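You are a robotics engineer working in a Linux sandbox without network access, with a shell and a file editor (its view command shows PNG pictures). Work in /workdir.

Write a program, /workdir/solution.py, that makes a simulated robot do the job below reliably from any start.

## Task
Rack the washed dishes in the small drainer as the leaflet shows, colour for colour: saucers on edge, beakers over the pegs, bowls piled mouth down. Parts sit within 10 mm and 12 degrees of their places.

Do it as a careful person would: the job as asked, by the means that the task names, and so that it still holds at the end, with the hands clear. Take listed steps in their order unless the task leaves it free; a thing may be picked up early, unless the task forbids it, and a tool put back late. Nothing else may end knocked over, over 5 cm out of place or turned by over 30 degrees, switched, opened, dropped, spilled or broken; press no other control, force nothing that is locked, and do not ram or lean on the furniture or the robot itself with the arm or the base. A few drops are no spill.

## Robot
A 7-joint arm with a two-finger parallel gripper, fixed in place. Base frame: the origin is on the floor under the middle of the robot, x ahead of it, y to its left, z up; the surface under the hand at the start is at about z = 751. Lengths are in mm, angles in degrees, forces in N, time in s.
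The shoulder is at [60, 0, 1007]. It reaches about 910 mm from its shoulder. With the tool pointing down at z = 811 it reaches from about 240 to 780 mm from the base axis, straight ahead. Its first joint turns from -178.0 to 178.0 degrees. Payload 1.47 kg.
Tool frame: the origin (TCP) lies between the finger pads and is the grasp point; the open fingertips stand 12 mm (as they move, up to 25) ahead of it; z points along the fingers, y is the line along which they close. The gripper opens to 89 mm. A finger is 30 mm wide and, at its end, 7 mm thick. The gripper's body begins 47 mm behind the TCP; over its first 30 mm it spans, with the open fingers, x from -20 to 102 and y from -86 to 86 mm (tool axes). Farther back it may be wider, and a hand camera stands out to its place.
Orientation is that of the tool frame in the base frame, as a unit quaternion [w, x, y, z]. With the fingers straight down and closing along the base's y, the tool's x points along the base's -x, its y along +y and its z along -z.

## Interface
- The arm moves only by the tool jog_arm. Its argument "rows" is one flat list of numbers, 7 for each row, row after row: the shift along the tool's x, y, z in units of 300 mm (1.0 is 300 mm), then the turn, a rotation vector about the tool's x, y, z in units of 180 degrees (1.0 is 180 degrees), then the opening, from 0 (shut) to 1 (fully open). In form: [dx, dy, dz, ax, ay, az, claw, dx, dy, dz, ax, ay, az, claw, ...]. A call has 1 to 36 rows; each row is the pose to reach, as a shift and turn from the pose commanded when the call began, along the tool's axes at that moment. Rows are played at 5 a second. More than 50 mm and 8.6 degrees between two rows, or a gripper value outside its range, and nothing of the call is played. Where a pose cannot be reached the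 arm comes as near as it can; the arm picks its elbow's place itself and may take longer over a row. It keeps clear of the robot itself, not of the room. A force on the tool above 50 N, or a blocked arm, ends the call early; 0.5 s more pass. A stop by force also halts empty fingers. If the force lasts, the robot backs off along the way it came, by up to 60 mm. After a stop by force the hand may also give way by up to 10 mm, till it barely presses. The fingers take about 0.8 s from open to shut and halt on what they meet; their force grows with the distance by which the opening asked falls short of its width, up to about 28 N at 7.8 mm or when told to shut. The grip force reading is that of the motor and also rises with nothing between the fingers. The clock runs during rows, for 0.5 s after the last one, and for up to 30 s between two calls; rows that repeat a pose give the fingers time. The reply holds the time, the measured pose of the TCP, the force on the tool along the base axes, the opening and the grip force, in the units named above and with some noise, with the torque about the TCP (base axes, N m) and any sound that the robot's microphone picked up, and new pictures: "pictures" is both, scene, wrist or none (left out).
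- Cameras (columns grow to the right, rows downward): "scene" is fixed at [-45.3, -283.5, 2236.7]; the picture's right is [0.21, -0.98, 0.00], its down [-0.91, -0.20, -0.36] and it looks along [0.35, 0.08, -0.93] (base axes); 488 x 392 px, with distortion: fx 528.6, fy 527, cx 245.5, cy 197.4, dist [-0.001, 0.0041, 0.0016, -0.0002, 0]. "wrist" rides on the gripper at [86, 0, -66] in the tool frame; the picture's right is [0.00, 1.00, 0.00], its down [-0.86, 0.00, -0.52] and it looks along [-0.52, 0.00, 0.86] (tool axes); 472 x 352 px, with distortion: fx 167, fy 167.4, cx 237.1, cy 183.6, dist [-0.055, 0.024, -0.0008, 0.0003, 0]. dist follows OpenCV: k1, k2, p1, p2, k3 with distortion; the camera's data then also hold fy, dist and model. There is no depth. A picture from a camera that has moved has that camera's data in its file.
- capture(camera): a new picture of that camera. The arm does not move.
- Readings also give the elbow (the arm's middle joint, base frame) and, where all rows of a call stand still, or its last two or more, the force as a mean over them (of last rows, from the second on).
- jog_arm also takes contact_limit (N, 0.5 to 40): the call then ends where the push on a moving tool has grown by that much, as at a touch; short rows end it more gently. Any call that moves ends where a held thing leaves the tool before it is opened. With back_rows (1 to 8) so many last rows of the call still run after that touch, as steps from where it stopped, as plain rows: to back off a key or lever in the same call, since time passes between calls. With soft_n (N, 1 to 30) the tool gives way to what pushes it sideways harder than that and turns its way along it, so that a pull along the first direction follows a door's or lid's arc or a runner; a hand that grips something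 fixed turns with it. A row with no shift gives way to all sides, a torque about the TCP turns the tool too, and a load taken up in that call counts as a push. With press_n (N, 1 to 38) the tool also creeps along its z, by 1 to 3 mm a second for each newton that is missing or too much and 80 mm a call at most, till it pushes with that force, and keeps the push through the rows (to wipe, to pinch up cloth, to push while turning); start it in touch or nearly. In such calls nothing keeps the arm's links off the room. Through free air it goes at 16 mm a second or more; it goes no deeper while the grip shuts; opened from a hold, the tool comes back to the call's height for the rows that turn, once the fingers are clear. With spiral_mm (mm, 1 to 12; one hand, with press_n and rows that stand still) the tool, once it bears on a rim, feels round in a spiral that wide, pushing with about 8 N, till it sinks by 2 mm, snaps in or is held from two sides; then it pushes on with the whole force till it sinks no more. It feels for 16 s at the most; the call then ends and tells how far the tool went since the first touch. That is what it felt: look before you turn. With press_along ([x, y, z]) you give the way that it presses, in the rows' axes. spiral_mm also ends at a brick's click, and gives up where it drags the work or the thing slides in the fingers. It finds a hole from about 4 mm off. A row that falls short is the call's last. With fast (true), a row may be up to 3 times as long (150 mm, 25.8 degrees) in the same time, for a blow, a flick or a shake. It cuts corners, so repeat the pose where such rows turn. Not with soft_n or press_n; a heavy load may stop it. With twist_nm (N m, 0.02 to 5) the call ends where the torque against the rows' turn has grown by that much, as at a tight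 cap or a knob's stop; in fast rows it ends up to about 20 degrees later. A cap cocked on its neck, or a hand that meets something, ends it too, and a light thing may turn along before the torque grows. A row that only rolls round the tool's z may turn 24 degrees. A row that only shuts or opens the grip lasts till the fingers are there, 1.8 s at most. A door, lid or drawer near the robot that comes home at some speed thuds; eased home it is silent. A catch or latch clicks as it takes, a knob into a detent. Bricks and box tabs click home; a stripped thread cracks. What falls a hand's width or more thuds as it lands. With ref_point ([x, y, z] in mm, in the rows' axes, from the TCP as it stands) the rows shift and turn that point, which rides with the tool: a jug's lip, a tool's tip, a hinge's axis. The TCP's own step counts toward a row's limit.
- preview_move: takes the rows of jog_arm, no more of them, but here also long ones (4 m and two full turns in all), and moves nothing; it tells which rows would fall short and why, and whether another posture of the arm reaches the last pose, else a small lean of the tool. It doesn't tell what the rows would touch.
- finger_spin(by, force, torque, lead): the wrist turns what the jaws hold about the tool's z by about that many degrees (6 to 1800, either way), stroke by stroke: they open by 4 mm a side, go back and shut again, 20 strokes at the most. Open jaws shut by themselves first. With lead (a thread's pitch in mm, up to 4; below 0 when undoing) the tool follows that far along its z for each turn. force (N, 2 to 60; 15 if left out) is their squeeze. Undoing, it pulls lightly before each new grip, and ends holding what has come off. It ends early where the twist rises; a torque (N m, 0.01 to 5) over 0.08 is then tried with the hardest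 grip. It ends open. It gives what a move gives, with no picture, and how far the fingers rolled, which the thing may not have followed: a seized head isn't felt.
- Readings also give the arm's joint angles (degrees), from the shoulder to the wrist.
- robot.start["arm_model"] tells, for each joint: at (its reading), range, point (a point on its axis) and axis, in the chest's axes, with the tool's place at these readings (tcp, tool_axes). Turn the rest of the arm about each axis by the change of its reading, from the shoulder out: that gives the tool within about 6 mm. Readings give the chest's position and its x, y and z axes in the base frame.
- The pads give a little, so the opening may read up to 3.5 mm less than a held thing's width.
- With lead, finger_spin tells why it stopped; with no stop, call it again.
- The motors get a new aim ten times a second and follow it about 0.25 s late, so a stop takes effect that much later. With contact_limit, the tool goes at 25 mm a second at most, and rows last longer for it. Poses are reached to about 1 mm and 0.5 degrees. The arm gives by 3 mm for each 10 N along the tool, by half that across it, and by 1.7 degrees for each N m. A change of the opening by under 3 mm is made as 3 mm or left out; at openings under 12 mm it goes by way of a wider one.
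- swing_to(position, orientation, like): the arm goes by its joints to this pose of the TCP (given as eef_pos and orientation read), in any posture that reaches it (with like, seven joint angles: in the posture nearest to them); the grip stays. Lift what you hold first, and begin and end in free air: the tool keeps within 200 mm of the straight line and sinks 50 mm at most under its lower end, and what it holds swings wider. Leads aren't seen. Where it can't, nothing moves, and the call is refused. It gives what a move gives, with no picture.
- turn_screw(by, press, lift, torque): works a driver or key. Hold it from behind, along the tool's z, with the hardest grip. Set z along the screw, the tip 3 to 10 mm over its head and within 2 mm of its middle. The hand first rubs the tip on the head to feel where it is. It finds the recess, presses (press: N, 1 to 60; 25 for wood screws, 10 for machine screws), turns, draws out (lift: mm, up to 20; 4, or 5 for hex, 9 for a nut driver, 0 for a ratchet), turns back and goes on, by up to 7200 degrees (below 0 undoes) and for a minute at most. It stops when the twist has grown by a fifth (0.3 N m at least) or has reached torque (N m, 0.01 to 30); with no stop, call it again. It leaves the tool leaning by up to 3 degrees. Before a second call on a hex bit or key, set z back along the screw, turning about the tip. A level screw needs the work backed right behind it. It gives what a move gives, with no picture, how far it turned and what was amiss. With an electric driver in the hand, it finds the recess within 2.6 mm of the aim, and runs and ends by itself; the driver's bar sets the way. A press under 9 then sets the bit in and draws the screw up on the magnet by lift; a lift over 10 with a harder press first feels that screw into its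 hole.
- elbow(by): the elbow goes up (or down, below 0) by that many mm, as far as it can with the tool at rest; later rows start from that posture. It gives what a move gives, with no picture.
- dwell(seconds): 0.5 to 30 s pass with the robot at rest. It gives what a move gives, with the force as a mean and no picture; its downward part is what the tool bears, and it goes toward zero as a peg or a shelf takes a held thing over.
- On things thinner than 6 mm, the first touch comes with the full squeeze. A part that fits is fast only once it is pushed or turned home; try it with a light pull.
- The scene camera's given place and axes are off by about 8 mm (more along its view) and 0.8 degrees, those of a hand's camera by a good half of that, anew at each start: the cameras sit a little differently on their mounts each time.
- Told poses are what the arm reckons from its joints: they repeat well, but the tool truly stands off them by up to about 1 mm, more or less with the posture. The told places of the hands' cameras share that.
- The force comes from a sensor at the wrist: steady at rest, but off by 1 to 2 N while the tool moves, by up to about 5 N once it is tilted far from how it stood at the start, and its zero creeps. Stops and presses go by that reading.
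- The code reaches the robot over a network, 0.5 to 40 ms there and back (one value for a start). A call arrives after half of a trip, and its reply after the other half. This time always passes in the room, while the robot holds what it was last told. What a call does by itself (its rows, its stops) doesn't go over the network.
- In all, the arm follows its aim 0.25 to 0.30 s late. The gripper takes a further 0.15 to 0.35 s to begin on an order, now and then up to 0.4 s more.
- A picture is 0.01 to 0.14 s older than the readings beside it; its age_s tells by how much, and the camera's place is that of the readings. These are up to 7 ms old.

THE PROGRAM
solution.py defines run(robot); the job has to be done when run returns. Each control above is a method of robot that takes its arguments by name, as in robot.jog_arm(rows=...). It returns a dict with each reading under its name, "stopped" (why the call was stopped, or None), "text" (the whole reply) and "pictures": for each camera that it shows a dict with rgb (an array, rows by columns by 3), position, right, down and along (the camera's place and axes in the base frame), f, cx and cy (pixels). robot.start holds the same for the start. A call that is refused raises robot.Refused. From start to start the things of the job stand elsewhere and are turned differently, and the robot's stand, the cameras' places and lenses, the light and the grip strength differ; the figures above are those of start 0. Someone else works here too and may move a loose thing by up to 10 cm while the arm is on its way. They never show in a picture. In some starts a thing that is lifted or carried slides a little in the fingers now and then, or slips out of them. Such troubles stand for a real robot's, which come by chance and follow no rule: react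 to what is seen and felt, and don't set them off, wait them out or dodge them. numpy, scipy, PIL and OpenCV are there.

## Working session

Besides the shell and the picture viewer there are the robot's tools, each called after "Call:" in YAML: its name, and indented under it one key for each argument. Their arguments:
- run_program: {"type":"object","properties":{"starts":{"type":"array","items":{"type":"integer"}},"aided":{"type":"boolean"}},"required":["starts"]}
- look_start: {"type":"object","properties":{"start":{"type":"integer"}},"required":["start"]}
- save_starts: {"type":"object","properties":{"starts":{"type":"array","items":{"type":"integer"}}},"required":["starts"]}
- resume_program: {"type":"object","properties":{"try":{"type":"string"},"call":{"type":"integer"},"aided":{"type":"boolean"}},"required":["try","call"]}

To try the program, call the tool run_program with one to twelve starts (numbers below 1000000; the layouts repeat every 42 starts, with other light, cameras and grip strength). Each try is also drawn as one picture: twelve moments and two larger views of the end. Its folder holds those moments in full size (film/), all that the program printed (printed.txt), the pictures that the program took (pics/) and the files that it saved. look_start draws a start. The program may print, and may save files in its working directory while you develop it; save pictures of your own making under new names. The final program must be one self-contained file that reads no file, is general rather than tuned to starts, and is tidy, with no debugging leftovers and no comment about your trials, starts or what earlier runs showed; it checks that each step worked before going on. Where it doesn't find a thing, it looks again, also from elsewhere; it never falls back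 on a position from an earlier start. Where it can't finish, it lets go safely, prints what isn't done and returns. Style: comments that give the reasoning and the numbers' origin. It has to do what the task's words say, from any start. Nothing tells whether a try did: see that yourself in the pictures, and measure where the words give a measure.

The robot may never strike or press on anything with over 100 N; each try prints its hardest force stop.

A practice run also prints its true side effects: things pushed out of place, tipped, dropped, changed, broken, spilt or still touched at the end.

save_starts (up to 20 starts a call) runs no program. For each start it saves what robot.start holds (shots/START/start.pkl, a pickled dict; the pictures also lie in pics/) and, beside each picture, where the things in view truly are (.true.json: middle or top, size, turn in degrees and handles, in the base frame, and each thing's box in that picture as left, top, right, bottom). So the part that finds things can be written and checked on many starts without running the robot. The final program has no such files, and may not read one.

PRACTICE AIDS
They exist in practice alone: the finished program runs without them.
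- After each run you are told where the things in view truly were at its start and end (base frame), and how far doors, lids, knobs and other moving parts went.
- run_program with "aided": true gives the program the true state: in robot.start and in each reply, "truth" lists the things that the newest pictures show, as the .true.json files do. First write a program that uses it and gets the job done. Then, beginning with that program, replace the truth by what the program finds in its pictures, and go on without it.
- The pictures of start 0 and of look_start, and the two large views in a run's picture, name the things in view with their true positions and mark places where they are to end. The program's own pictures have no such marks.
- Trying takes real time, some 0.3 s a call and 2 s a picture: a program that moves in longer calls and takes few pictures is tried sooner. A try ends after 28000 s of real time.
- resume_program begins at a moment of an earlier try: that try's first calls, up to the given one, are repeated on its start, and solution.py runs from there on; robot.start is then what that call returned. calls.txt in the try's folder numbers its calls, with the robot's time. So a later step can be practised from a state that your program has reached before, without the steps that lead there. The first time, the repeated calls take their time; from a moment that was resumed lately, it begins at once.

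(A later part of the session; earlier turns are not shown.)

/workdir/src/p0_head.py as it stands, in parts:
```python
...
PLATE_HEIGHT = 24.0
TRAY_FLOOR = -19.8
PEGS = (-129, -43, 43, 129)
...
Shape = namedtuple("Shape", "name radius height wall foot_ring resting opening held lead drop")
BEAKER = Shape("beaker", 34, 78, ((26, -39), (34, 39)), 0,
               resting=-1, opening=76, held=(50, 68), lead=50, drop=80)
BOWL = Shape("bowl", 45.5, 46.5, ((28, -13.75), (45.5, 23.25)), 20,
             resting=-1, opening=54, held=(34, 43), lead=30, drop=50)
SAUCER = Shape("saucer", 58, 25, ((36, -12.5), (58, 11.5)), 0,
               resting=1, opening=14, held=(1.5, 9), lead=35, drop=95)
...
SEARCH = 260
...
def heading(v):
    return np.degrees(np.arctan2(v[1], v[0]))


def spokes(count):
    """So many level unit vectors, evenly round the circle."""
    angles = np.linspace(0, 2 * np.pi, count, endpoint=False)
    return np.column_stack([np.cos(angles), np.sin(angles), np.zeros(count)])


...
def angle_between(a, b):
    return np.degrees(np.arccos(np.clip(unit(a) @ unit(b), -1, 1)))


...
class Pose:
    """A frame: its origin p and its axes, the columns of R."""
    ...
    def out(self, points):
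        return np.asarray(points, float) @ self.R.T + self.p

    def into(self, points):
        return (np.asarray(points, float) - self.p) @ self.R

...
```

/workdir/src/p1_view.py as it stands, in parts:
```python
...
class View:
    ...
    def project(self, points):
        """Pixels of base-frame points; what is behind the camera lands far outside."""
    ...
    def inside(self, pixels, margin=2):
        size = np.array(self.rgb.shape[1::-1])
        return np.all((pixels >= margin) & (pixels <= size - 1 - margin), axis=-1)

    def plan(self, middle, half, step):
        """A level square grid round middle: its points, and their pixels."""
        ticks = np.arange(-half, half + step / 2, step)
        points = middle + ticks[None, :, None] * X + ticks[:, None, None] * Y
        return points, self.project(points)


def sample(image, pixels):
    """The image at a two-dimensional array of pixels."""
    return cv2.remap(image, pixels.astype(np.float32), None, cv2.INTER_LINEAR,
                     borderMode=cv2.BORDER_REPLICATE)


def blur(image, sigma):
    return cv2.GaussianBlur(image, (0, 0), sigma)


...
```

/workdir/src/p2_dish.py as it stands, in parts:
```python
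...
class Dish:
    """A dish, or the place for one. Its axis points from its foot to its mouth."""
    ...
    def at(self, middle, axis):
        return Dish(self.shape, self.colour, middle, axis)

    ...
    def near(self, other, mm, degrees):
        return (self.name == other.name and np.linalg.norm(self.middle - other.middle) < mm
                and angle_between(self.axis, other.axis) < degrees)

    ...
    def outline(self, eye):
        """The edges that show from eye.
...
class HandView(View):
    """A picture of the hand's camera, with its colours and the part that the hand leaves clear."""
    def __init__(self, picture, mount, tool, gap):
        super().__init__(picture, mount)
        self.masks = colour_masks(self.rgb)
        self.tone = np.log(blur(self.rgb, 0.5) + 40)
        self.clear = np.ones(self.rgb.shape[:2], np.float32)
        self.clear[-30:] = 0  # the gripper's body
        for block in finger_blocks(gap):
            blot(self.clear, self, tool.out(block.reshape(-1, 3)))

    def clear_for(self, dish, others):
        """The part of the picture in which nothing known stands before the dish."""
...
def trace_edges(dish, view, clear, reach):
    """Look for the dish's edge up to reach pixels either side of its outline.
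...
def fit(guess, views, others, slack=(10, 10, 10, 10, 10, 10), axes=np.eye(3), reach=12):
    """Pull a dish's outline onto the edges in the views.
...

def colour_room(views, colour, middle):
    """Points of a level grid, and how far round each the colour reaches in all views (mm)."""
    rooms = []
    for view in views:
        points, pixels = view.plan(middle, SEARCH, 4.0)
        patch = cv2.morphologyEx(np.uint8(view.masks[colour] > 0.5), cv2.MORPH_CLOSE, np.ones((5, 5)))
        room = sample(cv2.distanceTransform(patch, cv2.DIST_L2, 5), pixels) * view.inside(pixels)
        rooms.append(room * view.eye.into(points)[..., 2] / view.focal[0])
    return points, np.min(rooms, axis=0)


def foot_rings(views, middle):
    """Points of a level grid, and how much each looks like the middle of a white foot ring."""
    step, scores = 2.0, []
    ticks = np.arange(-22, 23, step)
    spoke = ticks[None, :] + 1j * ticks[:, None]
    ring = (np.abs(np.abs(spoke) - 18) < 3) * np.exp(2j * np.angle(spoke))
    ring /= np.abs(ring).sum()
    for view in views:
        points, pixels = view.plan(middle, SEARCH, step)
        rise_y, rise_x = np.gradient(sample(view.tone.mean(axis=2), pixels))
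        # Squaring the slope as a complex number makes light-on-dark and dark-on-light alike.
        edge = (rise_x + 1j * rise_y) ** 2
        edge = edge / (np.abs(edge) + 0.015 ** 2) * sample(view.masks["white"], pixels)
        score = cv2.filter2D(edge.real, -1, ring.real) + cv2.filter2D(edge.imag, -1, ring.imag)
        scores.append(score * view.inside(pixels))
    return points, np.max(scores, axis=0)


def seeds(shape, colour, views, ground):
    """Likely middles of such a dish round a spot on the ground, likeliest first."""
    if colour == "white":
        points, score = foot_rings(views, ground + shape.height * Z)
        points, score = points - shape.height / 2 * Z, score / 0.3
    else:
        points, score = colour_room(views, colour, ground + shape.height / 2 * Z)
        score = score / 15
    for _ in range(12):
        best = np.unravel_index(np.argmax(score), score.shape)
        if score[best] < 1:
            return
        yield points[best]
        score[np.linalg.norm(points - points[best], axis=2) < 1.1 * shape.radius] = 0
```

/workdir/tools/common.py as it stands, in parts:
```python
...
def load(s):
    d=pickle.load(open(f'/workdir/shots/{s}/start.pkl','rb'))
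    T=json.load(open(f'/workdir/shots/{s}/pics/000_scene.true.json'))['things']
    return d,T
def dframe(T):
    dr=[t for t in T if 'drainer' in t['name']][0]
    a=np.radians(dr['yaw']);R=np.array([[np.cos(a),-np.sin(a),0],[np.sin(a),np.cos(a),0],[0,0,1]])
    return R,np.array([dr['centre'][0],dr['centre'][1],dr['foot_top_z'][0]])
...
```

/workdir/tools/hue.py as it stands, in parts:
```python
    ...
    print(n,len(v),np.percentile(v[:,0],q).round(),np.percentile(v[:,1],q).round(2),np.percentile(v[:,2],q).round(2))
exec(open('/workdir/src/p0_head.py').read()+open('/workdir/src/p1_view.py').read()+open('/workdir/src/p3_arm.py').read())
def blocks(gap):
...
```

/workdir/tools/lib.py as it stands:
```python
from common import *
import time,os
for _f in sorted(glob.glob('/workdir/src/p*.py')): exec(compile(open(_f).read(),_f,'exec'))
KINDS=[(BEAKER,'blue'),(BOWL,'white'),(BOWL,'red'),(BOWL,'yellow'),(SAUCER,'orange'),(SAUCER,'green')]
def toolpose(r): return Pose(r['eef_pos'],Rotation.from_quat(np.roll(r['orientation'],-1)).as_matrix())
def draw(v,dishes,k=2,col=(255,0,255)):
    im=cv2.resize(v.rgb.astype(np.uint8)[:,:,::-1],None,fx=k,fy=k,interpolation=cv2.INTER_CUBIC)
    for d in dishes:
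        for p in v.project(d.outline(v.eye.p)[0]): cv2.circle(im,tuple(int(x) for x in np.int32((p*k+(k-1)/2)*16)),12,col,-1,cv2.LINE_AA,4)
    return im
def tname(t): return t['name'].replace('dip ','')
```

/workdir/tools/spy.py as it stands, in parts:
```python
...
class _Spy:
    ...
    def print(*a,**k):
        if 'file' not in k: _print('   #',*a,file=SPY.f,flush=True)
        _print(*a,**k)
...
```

Call:
run_program:
  starts: [1,2,4,5,6,9,12,13]

```text
start 1: the program ran to its end; ended at 58 s after 44 calls; force stops 0; side effects: none; picture: runs/010_start1/film.png
truly, at the start (base frame, mm): small steel drainer middle [296.0, 412.0, 800.0], turned -31.0 degrees; orange saucer middle [-68.0, 581.0, 772.0], turned -31.0 degrees; green saucer middle [53.0, 510.0, 772.0], turned 9.0 degrees; orange saucer middle [128.0, 638.0, 772.0], turned 49.0 degrees; green saucer middle [7.0, 709.0, 772.0], turned 89.0 degrees; blue beaker middle [599.0, 413.0, 799.0], turned -34.0 degrees; blue beaker middle [672.0, 364.0, 799.0], turned -9.0 degrees; blue beaker middle [745.0, 314.0, 799.0], turned 16.0 degrees; blue beaker middle [689.0, 231.0, 799.0], turned 41.0 degrees; white dip bowl middle [561.0, 306.0, 783.0], turned -34.0 degrees; red dip bowl middle [491.0, 225.0, 783.0], turned -34.0 degrees; yellow dip bowl middle [605.0, 155.0, 783.0], turned -34.0 degrees; cream tray middle [610.0, 273.0, 762.0], turned -34.0 degrees
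truly, at the end (base frame, mm): small steel drainer middle [296.0, 412.0, 800.0], turned -31.0 degrees; orange saucer middle [-68.0, 581.0, 772.0], turned -31.0 degrees; green saucer middle [53.0, 510.0, 772.0], turned 9.0 degrees; orange saucer middle [128.0, 638.0, 772.0], turned 49.0 degrees; green saucer middle [7.0, 709.0, 772.0], turned 89.0 degrees; blue beaker middle [599.0, 413.0, 799.0], turned -34.0 degrees; blue beaker middle [672.0, 364.0, 799.0], turned -9.0 degrees; blue beaker middle [745.0, 314.0, 799.0], turned 16.0 degrees; blue beaker middle [689.0, 231.0, 799.0], turned 41.0 degrees; white dip bowl middle [561.0, 306.0, 783.0], turned -34.0 degrees; red dip bowl middle [491.0, 225.0, 783.0], turned -34.0 degrees; yellow dip bowl middle [605.0, 155.0, 783.0], turned -34.0 degrees; grey tray middle [30.0, 610.0, 762.0], turned -31.0 degrees
calibrated 6 0.1

start 2: the program ran to its end; ended at 59 s after 44 calls; force stops 0; side effects: none; picture: runs/010_start2/film.png
truly, at the start (base frame, mm): small steel drainer middle [411.0, -26.0, 789.0], turned -90.0 degrees; orange saucer middle [370.0, 374.0, 761.0], turned -90.0 degrees; green saucer middle [371.0, 234.0, 761.0], turned -50.0 degrees; orange saucer middle [519.0, 235.0, 761.0], turned -10.0 degrees; green saucer middle [518.0, 375.0, 761.0], turned 30.0 degrees; blue beaker middle [563.0, -272.0, 788.0], turned -90.0 degrees; blue beaker middle [564.0, -360.0, 788.0], turned -65.0 degrees; blue beaker middle [564.0, -448.0, 788.0], turned -40.0 degrees; blue beaker middle [464.0, -448.0, 788.0], turned -15.0 degrees; white dip bowl middle [453.0, -300.0, 772.0], turned -90.0 degrees; red dip bowl middle [347.0, -289.0, 772.0], turned -90.0 degrees; yellow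 dip bowl middle [354.0, -423.0, 772.0], turned -90.0 degrees; cream tray middle [454.0, -360.0, 751.0], turned -90.0 degrees
truly, at the end (base frame, mm): small steel drainer middle [411.0, -26.0, 789.0], turned -90.0 degrees; orange saucer middle [370.0, 374.0, 761.0], turned -90.0 degrees; green saucer middle [371.0, 234.0, 761.0], turned -50.0 degrees; orange saucer middle [519.0, 235.0, 761.0], turned -10.0 degrees; green saucer middle [518.0, 375.0, 761.0], turned 30.0 degrees; blue beaker middle [563.0, -272.0, 788.0], turned -90.0 degrees; blue beaker middle [564.0, -360.0, 788.0], turned -65.0 degrees; blue beaker middle [564.0, -448.0, 788.0], turned -40.0 degrees; blue beaker middle [464.0, -448.0, 788.0], turned -15.0 degrees; white dip bowl middle [453.0, -300.0, 772.0], turned -90.0 degrees; red dip bowl middle [347.0, -289.0, 772.0], turned -90.0 degrees; yellow dip bowl middle [354.0, -423.0, 772.0], turned -90.0 degrees; grey tray middle [444.0, 305.0, 751.0], turned -90.0 degrees
calibrated 6 0.08

start 4: the program ran to its end; ended at 58 s after 44 calls; force stops 0; side effects: none; picture: runs/010_start4/film.png
truly, at the start (base frame, mm): small steel drainer middle [392.0, 79.0, 800.0], turned -76.0 degrees; orange saucer middle [260.0, 459.0, 772.0], turned -76.0 degrees; green saucer middle [293.0, 323.0, 772.0], turned -36.0 degrees; orange saucer middle [437.0, 358.0, 772.0], turned 4.0 degrees; green saucer middle [404.0, 494.0, 772.0], turned 44.0 degrees; blue beaker middle [589.0, -135.0, 798.0], turned -78.0 degrees; blue beaker middle [607.0, -221.0, 798.0], turned -53.0 degrees; blue beaker middle [625.0, -307.0, 798.0], turned -28.0 degrees; blue beaker middle [528.0, -328.0, 798.0], turned -3.0 degrees;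 white dip bowl middle [487.0, -185.0, 782.0], turned -78.0 degrees; red dip bowl middle [381.0, -195.0, 782.0], turned -78.0 degrees; yellow dip bowl middle [415.0, -325.0, 782.0], turned -78.0 degrees; cream tray middle [499.0, -244.0, 761.0], turned -78.0 degrees; blue scouring sponge middle [766.0, -334.0, 764.0]
truly, at the end (base frame, mm): small steel drainer middle [392.0, 79.0, 800.0], turned -76.0 degrees; orange saucer middle [260.0, 459.0, 772.0], turned -76.0 degrees; green saucer middle [293.0, 323.0, 772.0], turned -36.0 degrees; orange saucer middle [437.0, 358.0, 772.0], turned 4.0 degrees; green saucer middle [404.0, 494.0, 772.0], turned 44.0 degrees; blue beaker middle [589.0, -135.0, 798.0], turned -78.0 degrees; blue beaker middle [607.0, -221.0, 798.0], turned -53.0 degrees; blue beaker middle [625.0, -307.0, 798.0], turned -28.0 degrees; blue beaker middle [528.0, -328.0, 798.0], turned -3.0 degrees; white dip bowl middle [487.0, -185.0, 782.0], turned -78.0 degrees; red dip bowl middle [381.0, -195.0, 782.0], turned -78.0 degrees; yellow dip bowl middle [415.0, -325.0, 782.0], turned -78.0 degrees; grey tray middle [348.0, 408.0, 761.0], turned -76.0 degrees
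calibrated 6 0.08

start 5: the program ran to its end; ended at 59 s after 44 calls; force stops 0; side effects: none; picture: runs/010_start5/film.png
truly, at the start (base frame, mm): small steel drainer middle [398.0, 311.0, 800.0], turned -42.0 degrees; orange saucer middle [76.0, 552.0, 772.0], turned -42.0 degrees; green saucer middle [180.0, 458.0, 772.0], turned -2.0 degrees; orange saucer middle [279.0, 567.0, 772.0], turned 38.0 degrees; green saucer middle [176.0, 661.0, 772.0], turned 78.0 degrees; blue beaker middle [697.0, 241.0, 799.0], turned -46.0 degrees; blue beaker middle [758.0, 177.0, 799.0], turned -21.0 degrees; blue beaker middle [819.0, 113.0, 799.0], turned 4.0 degrees; blue beaker middle [746.0, 45.0, 799.0], turned 29.0 degrees; white dip bowl middle [637.0, 145.0, 783.0], turned -46.0 degrees; red dip bowl middle [552.0, 81.0, 783.0], turned -46.0 degrees; yellow dip bowl middle [649.0, -12.0, 783.0], turned -46.0 degrees; cream tray middle [678.0, 101.0, 762.0], turned -46.0 degrees
truly, at the end (base frame, mm): small steel drainer middle [398.0, 311.0, 800.0], turned -42.0 degrees; orange saucer middle [76.0, 552.0, 772.0], turned -42.0 degrees; green saucer middle [180.0, 458.0, 772.0], turned -2.0 degrees; orange saucer middle [279.0, 567.0, 772.0], turned 38.0 degrees; green saucer middle [176.0, 661.0, 772.0], turned 78.0 degrees; blue beaker middle [697.0, 241.0, 799.0], turned -46.0 degrees; blue beaker middle [758.0, 177.0, 799.0], turned -21.0 degrees; blue beaker middle [819.0, 113.0, 799.0], turned 4.0 degrees; blue beaker middle [746.0, 45.0, 799.0], turned 29.0 degrees; white dip bowl middle [637.0, 145.0, 783.0], turned -46.0 degrees; red dip bowl middle [552.0, 81.0, 783.0], turned -46.0 degrees; yellow dip bowl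 middle [649.0, -12.0, 783.0], turned -46.0 degrees; grey tray middle [178.0, 560.0, 762.0], turned -42.0 degrees
calibrated 6 0.1

start 6: the program ran to its end; ended at 57 s after 44 calls; force stops 0; side effects: none; picture: runs/010_start6/film.png
truly, at the start (base frame, mm): small steel drainer middle [384.0, 356.0, 803.0], turned -53.0 degrees; orange saucer middle [111.0, 651.0, 775.0], turned -53.0 degrees; green saucer middle [195.0, 539.0, 775.0], turned -13.0 degrees; orange saucer middle [313.0, 629.0, 775.0], turned 27.0 degrees; green saucer middle [229.0, 740.0, 775.0], turned 67.0 degrees; blue beaker middle [653.0, 250.0, 802.0], turned -53.0 degrees; blue beaker middle [706.0, 180.0, 802.0], turned -28.0 degrees; blue beaker middle [759.0, 110.0, 802.0], turned -3.0 degrees; blue beaker middle [680.0, 49.0, 802.0], turned 22.0 degrees; white dip bowl middle [582.0, 161.0, 786.0], turned -53.0 degrees; red dip bowl middle [490.0, 107.0, 786.0], turned -53.0 degrees; yellow dip bowl middle [576.0, 3.0, 786.0], turned -53.0 degrees; grey tray middle [212.0, 640.0, 765.0], turned -53.0 degrees
truly, at the end (base frame, mm): small steel drainer middle [384.0, 356.0, 803.0], turned -53.0 degrees; orange saucer middle [111.0, 651.0, 775.0], turned -53.0 degrees; green saucer middle [195.0, 539.0, 775.0], turned -13.0 degrees; orange saucer middle [313.0, 629.0, 775.0], turned 27.0 degrees; green saucer middle [229.0, 740.0, 775.0], turned 67.0 degrees; blue beaker middle [653.0, 250.0, 802.0], turned -53.0 degrees; blue beaker middle [706.0, 180.0, 802.0], turned -28.0 degrees; blue beaker middle [759.0, 110.0, 802.0], turned -3.0 degrees; blue beaker middle [680.0, 49.0, 802.0], turned 22.0 degrees; white dip bowl middle [582.0,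 161.0, 786.0], turned -53.0 degrees; red dip bowl middle [490.0, 107.0, 786.0], turned -53.0 degrees; yellow dip bowl middle [576.0, 3.0, 786.0], turned -53.0 degrees; grey tray middle [212.0, 640.0, 765.0], turned -53.0 degrees
calibrated 6 0.08

start 9: the program ran to its end; ended at 58 s after 44 calls; force stops 0; side effects: none; picture: runs/010_start9/film.png
truly, at the start (base frame, mm): small steel drainer middle [176.0, 432.0, 800.0], turned -31.0 degrees; orange saucer middle [-187.0, 609.0, 772.0], turned -30.0 degrees; green saucer middle [-66.0, 538.0, 772.0], turned 10.0 degrees; orange saucer middle [9.0, 665.0, 772.0], turned 50.0 degrees; green saucer middle [-112.0, 736.0, 772.0], turned 90.0 degrees; blue beaker middle [458.0, 428.0, 799.0], turned -31.0 degrees; blue beaker middle [533.0, 383.0, 799.0], turned -6.0 degrees; blue beaker middle [609.0, 338.0, 799.0], turned 19.0 degrees; blue beaker middle [558.0, 252.0, 799.0], turned 44.0 degrees; white dip bowl middle [425.0, 319.0, 783.0], turned -31.0 degrees; red dip bowl middle [361.0, 235.0, 783.0], turned -31.0 degrees; yellow dip bowl middle [479.0, 171.0, 783.0], turned -31.0 degrees; grey tray middle [-89.0, 637.0, 762.0], turned -30.0 degrees
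truly, at the end (base frame, mm): small steel drainer middle [176.0, 432.0, 800.0], turned -31.0 degrees; orange saucer middle [-187.0, 609.0, 772.0], turned -30.0 degrees; green saucer middle [-66.0, 538.0, 772.0], turned 10.0 degrees; orange saucer middle [9.0, 665.0, 772.0], turned 50.0 degrees; green saucer middle [-112.0, 736.0, 772.0], turned 90.0 degrees; blue beaker middle [458.0, 428.0, 799.0], turned -31.0 degrees; blue beaker middle [533.0, 383.0, 799.0], turned -6.0 degrees; blue beaker middle [609.0, 338.0, 799.0], turned 19.0 degrees; blue beaker middle [558.0, 252.0, 799.0], turned 44.0 degrees; white dip bowl middle [425.0, 319.0, 783.0], turned -31.0 degrees; red dip bowl middle [361.0, 235.0, 783.0], turned -31.0 degrees; yellow dip bowl middle [479.0, 171.0, 783.0], turned -31.0 degrees; grey tray middle [-89.0, 637.0, 762.0], turned -30.0 degrees
calibrated 6 0.08

start 12: the program ran to its end; ended at 59 s after 44 calls; force stops 0; side effects: none; picture: runs/010_start12/film.png
truly, at the start (base frame, mm): small steel drainer middle [449.0, 189.0, 792.0], turned -59.0 degrees; orange saucer middle [210.0, 511.0, 764.0], turned -59.0 degrees; green saucer middle [282.0, 391.0, 764.0], turned -19.0 degrees; orange saucer middle [409.0, 468.0, 764.0], turned 21.0 degrees; green saucer middle [336.0, 588.0, 764.0], turned 61.0 degrees; blue beaker middle [705.0, 54.0, 791.0], turned -59.0 degrees; blue beaker middle [751.0, -21.0, 791.0], turned -34.0 degrees; blue beaker middle [796.0, -96.0, 791.0], turned -9.0 degrees; blue beaker middle [710.0, -148.0, 791.0], turned 16.0 degrees; white dip bowl middle [625.0, -26.0, 775.0], turned -59.0 degrees; red dip bowl middle [528.0, -71.0, 775.0], turned -59.0 degrees; yellow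 dip bowl middle [603.0, -182.0, 775.0], turned -59.0 degrees; grey tray middle [309.0, 489.0, 754.0], turned -59.0 degrees
truly, at the end (base frame, mm): small steel drainer middle [449.0, 189.0, 792.0], turned -59.0 degrees; orange saucer middle [210.0, 511.0, 764.0], turned -59.0 degrees; green saucer middle [282.0, 391.0, 764.0], turned -19.0 degrees; orange saucer middle [409.0, 468.0, 764.0], turned 21.0 degrees; green saucer middle [336.0, 588.0, 764.0], turned 61.0 degrees; blue beaker middle [705.0, 54.0, 791.0], turned -59.0 degrees; blue beaker middle [751.0, -21.0, 791.0], turned -34.0 degrees; blue beaker middle [796.0, -96.0, 791.0], turned -9.0 degrees; blue beaker middle [710.0, -148.0, 791.0], turned 16.0 degrees; white dip bowl middle [625.0, -26.0, 775.0], turned -59.0 degrees; red dip bowl middle [528.0, -71.0, 775.0], turned -59.0 degrees; yellow dip bowl middle [603.0, -182.0, 775.0], turned -59.0 degrees; grey tray middle [309.0, 489.0, 754.0], turned -59.0 degrees
calibrated 6 0.12

start 13: the program ran to its end; ended at 59 s after 44 calls; force stops 0; side effects: none; picture: runs/010_start13/film.png
truly, at the start (base frame, mm): small steel drainer middle [415.0, -56.0, 798.0], turned -89.0 degrees; orange saucer middle [369.0, 344.0, 770.0], turned -89.0 degrees; green saucer middle [371.0, 204.0, 770.0], turned -49.0 degrees; orange saucer middle [519.0, 206.0, 770.0], turned -9.0 degrees; green saucer middle [517.0, 346.0, 770.0], turned 31.0 degrees; blue beaker middle [569.0, -300.0, 796.0], turned -89.0 degrees; blue beaker middle [570.0, -388.0, 796.0], turned -64.0 degrees; blue beaker middle [572.0, -476.0, 796.0], turned -39.0 degrees; blue beaker middle [472.0, -478.0, 796.0], turned -14.0 degrees; white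 dip bowl middle [459.0, -330.0, 780.0], turned -89.0 degrees; red dip bowl middle [353.0, -320.0, 780.0], turned -89.0 degrees; yellow dip bowl middle [361.0, -454.0, 780.0], turned -89.0 degrees
truly, at the end (base frame, mm): small steel drainer middle [415.0, -56.0, 798.0], turned -89.0 degrees; orange saucer middle [369.0, 344.0, 770.0], turned -89.0 degrees; green saucer middle [371.0, 204.0, 770.0], turned -49.0 degrees; orange saucer middle [519.0, 206.0, 770.0], turned -9.0 degrees; green saucer middle [517.0, 346.0, 770.0], turned 31.0 degrees; blue beaker middle [569.0, -300.0, 796.0], turned -89.0 degrees; blue beaker middle [570.0, -388.0, 796.0], turned -64.0 degrees; blue beaker middle [572.0, -476.0, 796.0], turned -39.0 degrees; blue beaker middle [472.0, -478.0, 796.0], turned -14.0 degrees; white dip bowl middle [459.0, -330.0, 780.0], turned -89.0 degrees; red dip bowl middle [353.0, -320.0, 780.0], turned -89.0 degrees; yellow dip bowl middle [361.0, -454.0, 780.0], turned -89.0 degrees; grey tray middle [444.0, 275.0, 759.0], turned -89.0 degrees
calibrated 6 0.07
```

```bash
cd /workdir/tools && cat >> lib.py <<'E'
def hviews(run):
    """(call number, HandView, reading, truth) of every wrist picture of a run"""
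    L=pickle.load(open(f'/workdir/runs/{run}/log.pkl','rb'));p,R,m=pickle.load(open(f'/workdir/runs/{run}/cal.pkl','rb'));out=[]
    for r in L[1:]:
        if 'eef_pos' in r: last=r
        if 'wrist' in r.get('pictures',{}): out.append((int(r['name']),HandView(r['pictures']['wrist'],m,toolpose(last),last['finger_gap']),last,r.get('truth')))
    return Pose(p,R),out
E
cat > t3.py <<'E'
from lib import *
import collections
rows=collections.defaultdict(list)
for s in (1,2,4,5,6,9,12,13):
    D,H=hviews(f'010_start{s}');V=[h[1] for h in H[7:]];d,T=load(s);R,t=dframe(T)
    print(s,(D.p-t).round(1),round(heading(R.T@D.R[:,0]),1),end=' | ')
    G=[Dish(sh,c,[*t['centre'][:2],D.p[2]+TRAY_FLOOR+sh.height/2],sh.resting*Z) for sh,c in KINDS for t in T if tname(t)==f'{c} {sh.name}']
    for g in G:
        W=V[:6] if g.shape!=SAUCER else V[8:]
        O=[o for o in G if o is not g]
        f,vis,sc=fit(g,W,O,slack=(10,10,.01,.01,.01,.01),reach=4)
        print(round(sc,2),end=' ')
        for v in W:
            P,A,px,sh,off,fo=trace_edges(f,v,v.clear_for(f,O),2)
            h=(P-f.middle)@f.axis;rad=P-f.middle-np.outer(h,f.axis);rad/=np.linalg.norm(rad,axis=1)[:,None]
            rows[f.name]+=list(np.c_[h,(A*rad).sum(1),A@f.axis,px,off*px][fo])
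    print()
for n,r in rows.items():
    r=np.array(r)
    for h in np.unique(r[:,0].round()):
        q=r[r[:,0].round()==h]
        if len(q)>400:
            x=least_squares(lambda x:q[:,1:3]@x-q[:,4],[0,0],loss='soft_l1',f_scale=.5).x
            print(n,h,len(q),'dr,dh',x.round(2),'med',np.median(q[:,4]).round(2))
        else: print(n,h,len(q),np.median(q[:,4]).round(2))
E
python t3.py
```

```text
1 [ 0.2 -0.1 24.2] 0.6 | 0.95 0.85 0.92 0.92 0.76 0.89 0.87 0.91 0.92 0.83 0.89 
2 [-0.2  0.9 23.9] 0.6 | 0.93 0.8 0.84 0.87 0.78 0.89 0.88 0.78 0.79 0.77 0.85 
4 [-0.3 -0.2 24.6] -0.1 | 0.68 0.63 0.74 0.62 0.62 0.62 0.76 0.67 0.69 0.58 0.73 
5 [-0.2  0.9 24.5] -0.4 | 0.97 0.88 0.94 0.94 0.73 0.89 0.87 0.88 0.86 0.77 0.83 
6 [-0.6 -0.2 24.4] 0.2 | 0.87 0.77 0.83 0.83 0.75 0.88 0.86 0.77 0.68 0.84 0.93 
9 [-0.2  0.3 23.7] 0.4 | 0.92 0.86 0.81 0.87 0.77 0.91 0.9 0.92 0.88 0.88 0.92 
12 [-0.   0.9 23.5] 0.1 | 0.96 0.86 0.83 0.86 0.76 0.88 0.87 0.82 0.77 0.8 0.87 
13 [-0.8  0.7 23.9] -0.0 | 0.95 0.85 0.89 0.91 0.71 0.89 0.91 0.91 0.88 0.86 0.95 
blue beaker -39.0 2945 dr,dh [-0.45  2.71] med -1.43
blue beaker -33.0 287 -0.52
blue beaker -28.0 292 -0.56
blue beaker -22.0 292 -0.66
blue beaker -17.0 298 -0.76
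blue beaker -11.0 301 -0.79
blue beaker -6.0 304 -0.89
blue beaker 0.0 306 -0.9
blue beaker 6.0 309 -0.92
blue beaker 11.0 318 -0.97
blue beaker 17.0 324 -0.96
blue beaker 22.0 330 -0.99
blue beaker 28.0 331 -1.04
blue beaker 33.0 332 -1.06
blue beaker 39.0 3766 dr,dh [-0.85  1.28] med -0.58
white bowl -23.0 810 dr,dh [ 0.99 -1.57] med 0.81
white bowl -8.0 44 -0.77
white bowl -3.0 44 -0.49
white bowl 2.0 47 -0.23
white bowl 7.0 52 0.43
white bowl 13.0 48 0.38
white bowl 18.0 45 0.56
white bowl 23.0 1735 dr,dh [ 0.36 -0.85] med 0.33
red bowl -23.0 861 dr,dh [ 1.04 -0.89] med 0.93
red bowl -8.0 64 -0.45
red bowl -3.0 64 -0.51
red bowl 2.0 64 -0.56
red bowl 7.0 64 -0.62
red bowl 13.0 64 -0.47
red bowl 18.0 64 -0.37
red bowl 23.0 1859 dr,dh [-0.77 -0.81] med -0.72
yellow bowl -23.0 739 dr,dh [ 0.93 -0.38] med 0.83
yellow bowl -8.0 59 -0.53
yellow bowl -3.0 59 -0.55
yellow bowl 2.0 59 -0.56
yellow bowl 7.0 59 -0.58
yellow bowl 13.0 59 -0.57
yellow bowl 18.0 59 -0.83
yellow bowl 23.0 1731 dr,dh [-0.49 -0.42] med -0.43
orange saucer 11.0 2308 dr,dh [-0.5  -1.52] med -0.67
orange saucer 12.0 2239 dr,dh [-0.52 -1.5 ] med -0.67
green saucer 11.0 2102 dr,dh [-0.38 -1.55] med -0.48
green saucer 12.0 2135 dr,dh [-0.4 -1.7] med -0.47
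```

```bash
cd /workdir && sed -i 's|self.tone = np.log(blur(self.rgb, 0.5) + 40)|self.tone = blur(self.rgb, 0.5) / 160|' src/p2_dish.py && cd tools && sed -i 's|        else: print(n,h,len(q),np.median(q\[:,4\]).round(2))|        else: print(np.median(q[:,4]).round(2),end=" ")|' t3.py && python t3.py
```

```text
1 [ 0.2 -0.1 24.2] 0.6 | 0.95 0.88 0.95 0.93 0.79 0.89 0.87 0.99 1.0 0.98 0.99 
2 [-0.2  0.9 23.9] 0.6 | 0.98 0.86 0.87 0.91 0.83 0.89 0.89 1.0 0.99 0.96 0.98 
4 [-0.3 -0.2 24.6] -0.1 | 0.88 0.76 0.83 0.8 0.7 0.8 0.77 1.0 0.98 0.91 0.96 
5 [-0.2  0.9 24.5] -0.4 | 0.98 0.93 0.97 0.95 0.79 0.89 0.87 0.99 0.99 0.99 1.0 
6 [-0.6 -0.2 24.4] 0.2 | 0.93 0.83 0.84 0.89 0.78 0.89 0.85 0.99 1.0 0.96 0.98 
9 [-0.2  0.3 23.7] 0.4 | 0.96 0.84 0.8 0.89 0.84 0.9 0.92 0.99 1.0 0.98 0.94 
12 [-0.   0.9 23.5] 0.1 | 0.96 0.88 0.86 0.9 0.81 0.88 0.88 0.99 0.99 0.96 1.0 
13 [-0.8  0.7 23.9] -0.0 | 0.98 0.94 0.93 0.94 0.82 0.89 0.92 0.99 1.0 0.99 0.99 
blue beaker -39.0 2956 dr,dh [-0.53  2.05] med -1.28
-0.36 -0.36 -0.51 -0.56 -0.53 -0.62 -0.59 -0.59 -0.64 -0.64 -0.7 -0.72 -0.74 blue beaker 39.0 3643 dr,dh [-0.55  0.93] med -0.34
white bowl -23.0 883 dr,dh [ 1.  -1.8] med 0.8
-0.17 -0.49 0.15 0.46 0.57 0.93 white bowl 23.0 1847 dr,dh [ 0.46 -0.79] med 0.43
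red bowl -23.0 857 dr,dh [ 0.98 -1.2 ] med 0.85
-0.04 0.06 0.07 0.1 0.12 0.11 red bowl 23.0 1857 dr,dh [-0.14 -0.68] med -0.1
yellow bowl -23.0 741 dr,dh [ 0.9 -0.7] med 0.75
-0.04 0.05 0.08 0.1 0.12 0.08 yellow bowl 23.0 1731 dr,dh [ 0.12 -0.45] med 0.11
orange saucer 11.0 2219 dr,dh [ 0.11 -1.06] med -0.05
orange saucer 12.0 2360 dr,dh [ 0.13 -1.12] med -0.05
green saucer 11.0 1995 dr,dh [ 0.23 -1.25] med 0.08
green saucer 12.0 2249 dr,dh [ 0.21 -1.26] med 0.07
```

```bash
cd /workdir && python - <<'E'
s=open('src/p0_head.py').read()
s=s.replace("((26, -39), (34, 39))","((25.6, -37.5), (33.5, 39))").replace('45.5, 46.5, ((28, -13.75), (45.5, 23.25)), 20,','45.5, 47.5, ((28, -13.8), (45.5, 23)), 20.6,').replace("(58, 11.5))","(58.1, 10.6))").replace("TRAY_FLOOR = -19.8","TRAY_FLOOR = -20.0")
open('src/p0_head.py','w').write(s)
E
cd tools && cat > t4.py <<'E'
from lib import *
import collections
S=collections.defaultdict(list);Fa=collections.defaultdict(list)
spots=([330,30],[420,140],[270,-70],[0,0],[-330,30],[-400,108],[-260,-40])
for s in (1,2,4,5,6,9,12,13):
    D,H=hviews(f'010_start{s}');V=[h[1] for h in H[7:]];d,T=load(s)
    G=[Dish(sh,c,[*t['centre'][:2],D.p[2]+TRAY_FLOOR+sh.height/2],sh.resting*Z) for sh,c in KINDS for t in T if tname(t)==f'{c} {sh.name}']
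    for k,sp in enumerate(spots):
        W=V[2*k:2*k+2];gr=D.out([*sp,TRAY_FLOOR]);F=[]
        for sh,c in KINDS:
            for m in seeds(sh,c,W,gr):
                if any(np.linalg.norm(m-f.middle)<f.shape.radius for f in F): continue
                f,vis,sc=fit(Dish(sh,c,m,sh.resting*Z),W,F)
                g=[g for g in G if g.near(f,10,12)]
                if g:
                    e=f.middle-g[0].middle;S[f.name].append([np.hypot(*e[:2]),e[2],angle_between(f.axis,g[0].axis),vis,sc]);F.append(f)
                else: Fa[f.name].append((round(sc,2),round(vis,2)))
        for g in G:
            if np.linalg.norm(g.middle-gr)<200 and not any(g.near(f,10,12) for f in F): print('miss',s,k,g.name,D.into(g.middle).round())
np.set_printoptions(precision=2,suppress=True,linewidth=200)
for n,v in S.items():
    print(n,len(v),*np.percentile(v,[0,5,50,95,100],axis=0).T,'\n   false',len(Fa[n]),np.array(sorted(Fa[n])[::-1][:6]).tolist())
E
python t4.py
```

```text
miss 4 2 red bowl [263. -76.   4.]
miss 4 2 yellow bowl [398. -74.   4.]
miss 4 6 green saucer [-261.  -37.   -7.]
miss 6 0 red bowl [263. -66.   4.]
blue beaker 88 [0.08 0.3  1.05 3.21 7.54] [-1.89 -1.65 -0.54  2.21  4.73] [0.03 0.06 0.39 3.74 8.86] [0.44 0.54 1.   1.   1.  ] [0.74 0.81 0.97 1.   1.  ] 
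   false 10 [[0.84, 0.69], [0.82, 0.67], [0.27, 1.0], [0.25, 1.0], [0.24, 1.0], [0.19, 0.75]]
white bowl 32 [0.1  0.27 0.96 2.27 2.71] [-0.91 -0.67  1.39  2.83  3.23] [0.15 0.18 0.57 1.21 2.  ] [0.94 0.99 1.   1.   1.  ] [0.66 0.68 0.84 0.91 0.92] 
   false 637 [[0.65, 0.61], [0.63, 1.0], [0.62, 0.66], [0.62, 0.66], [0.6, 0.62], [0.59, 0.68]]
red bowl 30 [0.19 0.3  1.04 4.09 7.93] [-2.82 -1.66  0.17  1.37  1.86] [ 0.03  0.06  0.47  5.44 11.3 ] [0.95 0.99 1.   1.   1.  ] [0.52 0.69 0.82 1.   1.  ] 
   false 77 [[0.34, 1.0], [0.34, 0.65], [0.33, 1.0], [0.3, 1.0], [0.29, 1.0], [0.29, 1.0]]
yellow bowl 23 [0.58 0.67 1.32 2.04 2.94] [-0.53 -0.5   0.09  0.94  1.32] [0.05 0.07 0.28 0.92 7.87] [0.7  0.74 1.   1.   1.  ] [0.72 0.83 0.91 0.94 0.95] 
   false 8 [[0.3, 0.58], [0.28, 1.0], [0.27, 1.0], [0.22, 1.0], [0.21, 1.0], [0.16, 1.0]]
orange saucer 56 [0.08 0.26 1.02 2.51 2.82] [-2.18 -1.55 -0.14  0.93  1.66] [0.21 0.38 0.97 1.59 1.7 ] [0.65 0.82 1.   1.   1.  ] [0.95 0.97 1.   1.   1.  ] 
   false 2 [[0.17, 0.78], [0.1, 1.0]]
green saucer 55 [0.16 0.22 1.23 2.2  2.58] [-2.26 -1.8  -0.41  1.16  1.44] [0.27 0.43 1.32 2.45 2.65] [0.46 0.53 1.   1.   1.  ] [0.9  0.92 0.99 1.   1.  ] 
   false 3 [[0.04, 1.0], [0.03, 1.0], [0.01, 1.0]]
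```

```bash
cd /workdir/tools && cat > t5.py <<'E'
from lib import *
ims=[]
for s,k in ((4,2),(4,6),(6,0)):
    D,H=hviews(f'010_start{s}');V=[h[1] for h in H[7:]]
    v=V[2*k];m=np.dstack([v.masks['green'],v.masks['yellow'],v.masks['red']])*255
    ims.append(np.hstack([draw(v,[],1),m.astype(np.uint8),draw(V[2*k+1],[],1)]))
cv2.imwrite('/workdir/v/a.png',np.vstack(ims))
E
python t5.py
```

```text
(no output)
```

View /workdir/v/a.png

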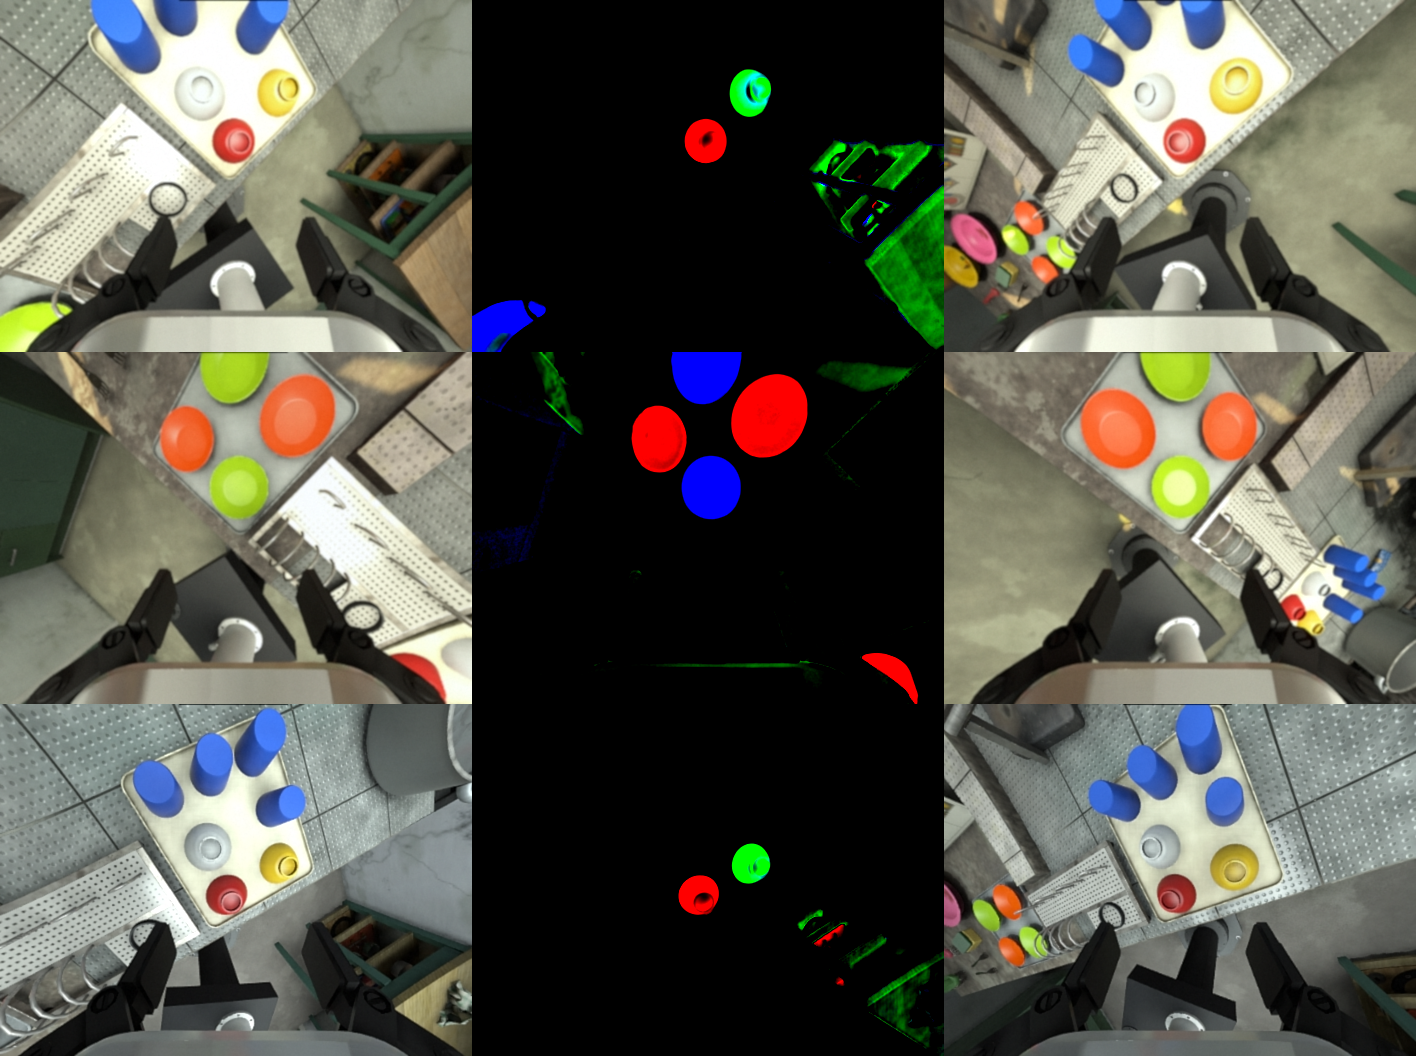

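```bash
cd /workdir && python - <<'E'
s=open('src/p2_dish.py').read()
s=s.replace("self.clear[-30:]","self.clear[-45:]")
a=s.index('def colour_room');b=s.index('def foot_rings')
s=s[:a]+'''def colour_patches(views, colour, radius, middle):
    """Points of a level grid, and how much of a disc round each has the colour in all views."""
    step, patches = 4.0, []
    for view in views:
        points, pixels = view.plan(middle, SEARCH, step)
        patch = ndimage.binary_fill_holes(view.masks[colour] > 0.5)  # highlights leave holes
        patches.append(sample(np.float32(patch), pixels) * view.inside(pixels))
    disc = cv2.getStructuringElement(cv2.MORPH_ELLIPSE, (2 * int(radius / step) + 1,) * 2)
    return points, cv2.filter2D(np.min(patches, axis=0), -1, disc / disc.sum())


'''+s[b:]
s=s.replace('''        points, score = colour_room(views, colour, ground + shape.height / 2 * Z)
        score = score / 15''','''        points, score = colour_patches(views, colour, shape.radius, ground + shape.height / 2 * Z)
        score = score / 0.25''')
s+='''

def plain_wall(dish, view, clear):
    """The share of a white dish's wall in view that is smooth and white, as no steel here is."""
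    (r0, h0), (r1, h1) = dish.shape.wall
    frame = dish.frame(view.eye.p - dish.middle)
    facing = spokes(24)[spokes(24)[:, 0] > -0.1]
    points = [((r0 + share * (r1 - r0)) * facing + (h0 + share * (h1 - h0)) * Z) for share in (0.3, 0.5, 0.7)]
    pixels = view.project(frame.out(points))
    grey = view.tone.mean(axis=2)
    rough = sample(np.hypot(*np.gradient(grey)) / (grey + 0.1), pixels)
    shows = sample(clear, pixels) * view.inside(pixels)
    return np.sum(shows * sample(view.masks["white"], pixels) * (rough < 0.025)) / max(shows.sum(), 1)
'''
open('src/p2_dish.py','w').write(s)
s=open('tools/t4.py').read()
s=s.replace("f,vis,sc=fit(Dish(sh,c,m,sh.resting*Z),W,F)","""f=fit(Dish(sh,c,m,sh.resting*Z),W,F,slack=(30,30,3,1,1,1))[0];f,vis,sc=fit(f,W,F,reach=6)
                if c=='white': vis=np.mean([plain_wall(f,v,v.clear) for v in W]);sc*=vis""")
open('tools/t4.py','w').write(s)
E
cd tools; python t4.py
```

```text
blue beaker 164 [0.07 0.27 0.97 2.12 4.49] [-1.88 -1.75 -0.53  0.88  1.62] [0.03 0.08 0.29 0.78 6.02] [0.   0.   0.96 1.   1.  ] [0.   0.   0.95 1.   1.  ] 
   false 67 [[0.37, 1.0], [0.35, 1.0], [0.33, 1.0], [0.32, 1.0], [0.32, 1.0], [0.31, 1.0]]
white bowl 32 [0.08 0.27 0.98 1.79 2.31] [-0.97 -0.83  1.23  2.95  3.34] [0.12 0.15 0.59 1.19 1.51] [0.33 0.37 0.55 0.7  0.79] [0.28 0.3  0.44 0.58 0.59] 
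   false 637 [[0.43, 0.9900000095367432], [0.43, 0.949999988079071], [0.39, 0.6600000262260437], [0.28, 0.8199999928474426], [0.27, 0.5899999737739563], [0.26, 0.7200000286102295]]
red bowl 32 [0.09 0.13 0.92 2.46 3.05] [-2.56 -2.06 -0.25  0.67  1.6 ] [0.04 0.08 0.44 1.5  1.77] [0.98 0.99 1.   1.   1.  ] [0.74 0.77 0.85 1.   1.  ] 
   false 354 [[0.43, 0.65], [0.4, 1.0], [0.34, 0.91], [0.33, 1.0], [0.33, 0.95], [0.33, 0.94]]
yellow bowl 24 [0.37 0.54 1.05 1.75 2.05] [-0.83 -0.67 -0.33  0.89  1.01] [0.02 0.1  0.26 0.65 0.78] [0.7  0.74 1.   1.   1.  ] [0.75 0.78 0.91 0.93 0.94] 
   false 93 [[0.44, 0.89], [0.35, 1.0], [0.3, 0.59], [0.29, 1.0], [0.29, 1.0], [0.26, 1.0]]
orange saucer 56 [0.04 0.26 0.97 2.04 2.69] [-2.17 -1.47 -0.17  0.92  1.1 ] [0.17 0.38 0.98 1.58 1.73] [0.62 0.82 1.   1.   1.  ] [0.95 0.97 0.99 1.   1.  ] 
   false 299 [[0.33, 0.59], [0.31, 0.6], [0.3, 1.0], [0.3, 0.91], [0.3, 0.82], [0.29, 0.81]]
green saucer 56 [0.12 0.26 1.19 1.92 2.24] [-2.96 -2.   -0.37  1.59  1.74] [0.34 0.42 1.24 1.97 2.56] [0.45 0.53 1.   1.   1.  ] [0.86 0.91 0.99 1.   1.  ] 
   false 235 [[0.08, 0.77], [0.06, 1.0], [0.06, 1.0], [0.06, 0.88], [0.05, 1.0], [0.05, 0.89]]
```

```bash
cd /workdir/tools && cat > t6.py <<'E'
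from lib import *
spots=([330,30],[420,140],[270,-70],[0,0],[-330,30],[-400,108],[-260,-40]);TP=[];FP=[]
def feats(f,W):
    o=[]
    for v in W:
        P,A,on=f.outline(v.eye.p);_,_,_,sh,off,fo=trace_edges(f,v,v.clear,6);ok=fo&(abs(off)<1)
        (r0,h0),(r1,h1)=f.shape.wall;fr=f.frame(v.eye.p-f.middle);S=spokes(48);S=S[S[:,0]>0]
        px=v.project(fr.out([(r0+k*(r1-r0))*S+(h0+k*(h1-h0))*Z for k in(.35,.5,.65)]))
        g=v.tone.mean(2);lap=sample(abs(g-blur(g,1.5))/(g+.1),px);gr=sample(np.hypot(*np.gradient(g))/(g+.1),px)
        o.append([ok[on].sum()/max(sh[on].sum(),1),ok[~on].sum()/max(sh[~on].sum(),1),np.percentile(lap,75)*10,np.percentile(gr,75)*10,sample(v.masks['white'],px).mean(),np.median(sample(g,px)),sh.mean()])
    return np.mean(o,0)
for s in (1,2,4,5,6,9,12,13):
    D,H=hviews(f'010_start{s}');V=[h[1] for h in H[7:]];d,T=load(s)
    g=[Dish(BOWL,'white',t['centre'],-Z) for t in T if tname(t)=='white bowl'][0]
    for k,sp in enumerate(spots):
        W=V[2*k:2*k+2];gr=D.out([*sp,TRAY_FLOOR])
        pts,sco=foot_rings(W,gr+47.5*Z)
        for i,m in enumerate(seeds(BOWL,'white',W,gr)):
            f=fit(g.at(m,-Z),W,[],slack=(30,30,3,1,1,1),reach=6)[0];f,vis,sc=fit(f,W,[],reach=4)
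            q=sco.ravel()[np.argmin(np.linalg.norm(pts[...,:2]-m[:2],axis=2))]
            if sc>.45 and vis>.5: (TP if g.near(f,10,12) else FP).append([i,q,sc,*feats(f,W)])
np.set_printoptions(precision=2,suppress=True,linewidth=200)
print('rank seed sc foot mouth lap grad white grey vis');print(len(TP),len(FP))
print(np.percentile(TP,[0,5,50,95,100],axis=0));print(np.percentile(FP,[0,5,50,95,100],axis=0))
FP=np.array(FP);print(FP[np.argsort(-FP[:,3]*FP[:,4])[:8]])
E
python t6.py
```

```text
rank seed sc foot mouth lap grad white grey vis
32 98
[[0.   0.4  0.66 0.23 0.67 0.06 0.24 1.   0.91 0.94]
 [0.   0.44 0.69 0.3  0.72 0.07 0.25 1.   0.94 0.99]
 [0.   0.74 0.84 0.56 0.87 0.08 0.3  1.   1.08 1.  ]
 [1.8  0.79 0.91 0.84 0.93 0.11 0.35 1.   1.35 1.  ]
 [7.   0.83 0.92 0.9  0.95 0.11 0.35 1.   1.42 1.  ]]
[[ 0.    0.32  0.45  0.13  0.26  0.17  0.29  0.65  0.39  0.59]
 [ 1.    0.33  0.46  0.23  0.31  0.36  0.61  0.79  0.57  0.66]
 [ 4.5   0.38  0.49  0.4   0.42  0.73  1.09  0.98  0.94  1.  ]
 [11.    0.51  0.57  0.58  0.51  1.21  1.85  1.    1.3   1.  ]
 [11.    0.58  0.62  0.74  0.57  1.72  2.5   1.    1.46  1.  ]]
[[2.   0.54 0.62 0.62 0.54 0.43 0.7  1.   1.25 1.  ]
 [5.   0.37 0.61 0.68 0.46 0.68 1.29 0.72 0.53 0.62]
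 [2.   0.39 0.47 0.74 0.39 0.77 1.17 0.98 0.78 0.79]
 [3.   0.41 0.56 0.68 0.38 0.84 1.07 0.98 0.84 0.77]
 [9.   0.36 0.5  0.72 0.35 0.82 1.22 1.   0.99 0.76]
 [6.   0.35 0.54 0.53 0.46 0.34 0.57 1.   0.79 0.75]
 [0.   0.46 0.51 0.54 0.45 1.02 1.45 0.89 0.73 0.99]
 [9.   0.36 0.5  0.53 0.45 0.37 0.62 1.   0.76 0.69]]
```

```bash
cd /workdir && python - <<'E'
s=open('src/p2_dish.py').read()
a=s.index('def colour_patches')
s=s[:a]+'''def coverage(views, masks, middle, inner, outer):
    """Points of a level grid, and how much of a ring round each the views' masks cover."""
    step, covered = 2.5, []
    for view, mask in zip(views, masks):
        points, pixels = view.plan(middle, SEARCH, step)
        covered.append(sample(mask, pixels) * view.inside(pixels))
    ticks = step * np.arange(-(outer // step), outer // step + 1)
    radii = np.hypot(*np.meshgrid(ticks, ticks))
    ring = (radii >= inner) & (radii <= outer)
    return points, cv2.filter2D(np.min(covered, axis=0), -1, ring / ring.sum())


def seeds(shape, colour, views, ground):
    """Likely middles of such a dish round a spot on the ground, likeliest first."""
    middle = ground + shape.height / 2 * Z
    if colour == "white":
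        # Much is white here. The bowl is a smooth wall between two circles of edges.
        points, score = coverage(views, [view.plain for view in views], middle, 31, 39)
        for radius, height in ((shape.foot_ring, shape.height), (shape.radius, 0)):
            score *= coverage(views, [1 - view.plain for view in views],
                              ground + height * Z, radius - 2, radius + 2)[1]
    else:
        points, score = coverage(views, [view.masks[colour] for view in views], middle, 0, shape.radius)
    for _ in range(12):
        best = np.unravel_index(np.argmax(score), score.shape)
        if score[best] < 0.15:
            return
        global LAST;LAST=score[best]
        yield points[best]
        score[np.linalg.norm(points - points[best], axis=2) < 1.1 * shape.radius] = 0
'''
s=s.replace('''        self.clear = np.ones''','''        grey = self.tone.mean(axis=2) + 0.1
        self.plain = self.masks["white"] * (blur(np.abs(grey - blur(grey, 1.5)) / grey, 1) < 0.014)
        self.masks["white"] *= cv2.dilate(self.plain, np.ones((7, 7)))
        self.clear = np.ones''')
open('src/p2_dish.py','w').write(s)
s=open('tools/t6.py').read()
s=s.replace("        pts,sco=foot_rings(W,gr+47.5*Z)\n","").replace("q=sco.ravel()[np.argmin(np.linalg.norm(pts[...,:2]-m[:2],axis=2))]","q=LAST").replace("sc>.45","sc>.3")
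open('tools/t6.py','w').write(s)
s=open('tools/t5.py').read()
s=s.replace("v.masks['green'],v.masks['yellow'],v.masks['red']","v.masks['white'],v.plain,v.plain").replace("(4,2),(4,6),(6,0)","(4,2),(12,0)")
open('tools/t5.py','w').write(s)
E
cd tools; python t6.py; python t5.py
```

```text
Traceback (most recent call last):
  File "/workdir/tools/t6.py", line 19, in <module>
    q=LAST
      ^^^^
NameError: name 'LAST' is not defined
```

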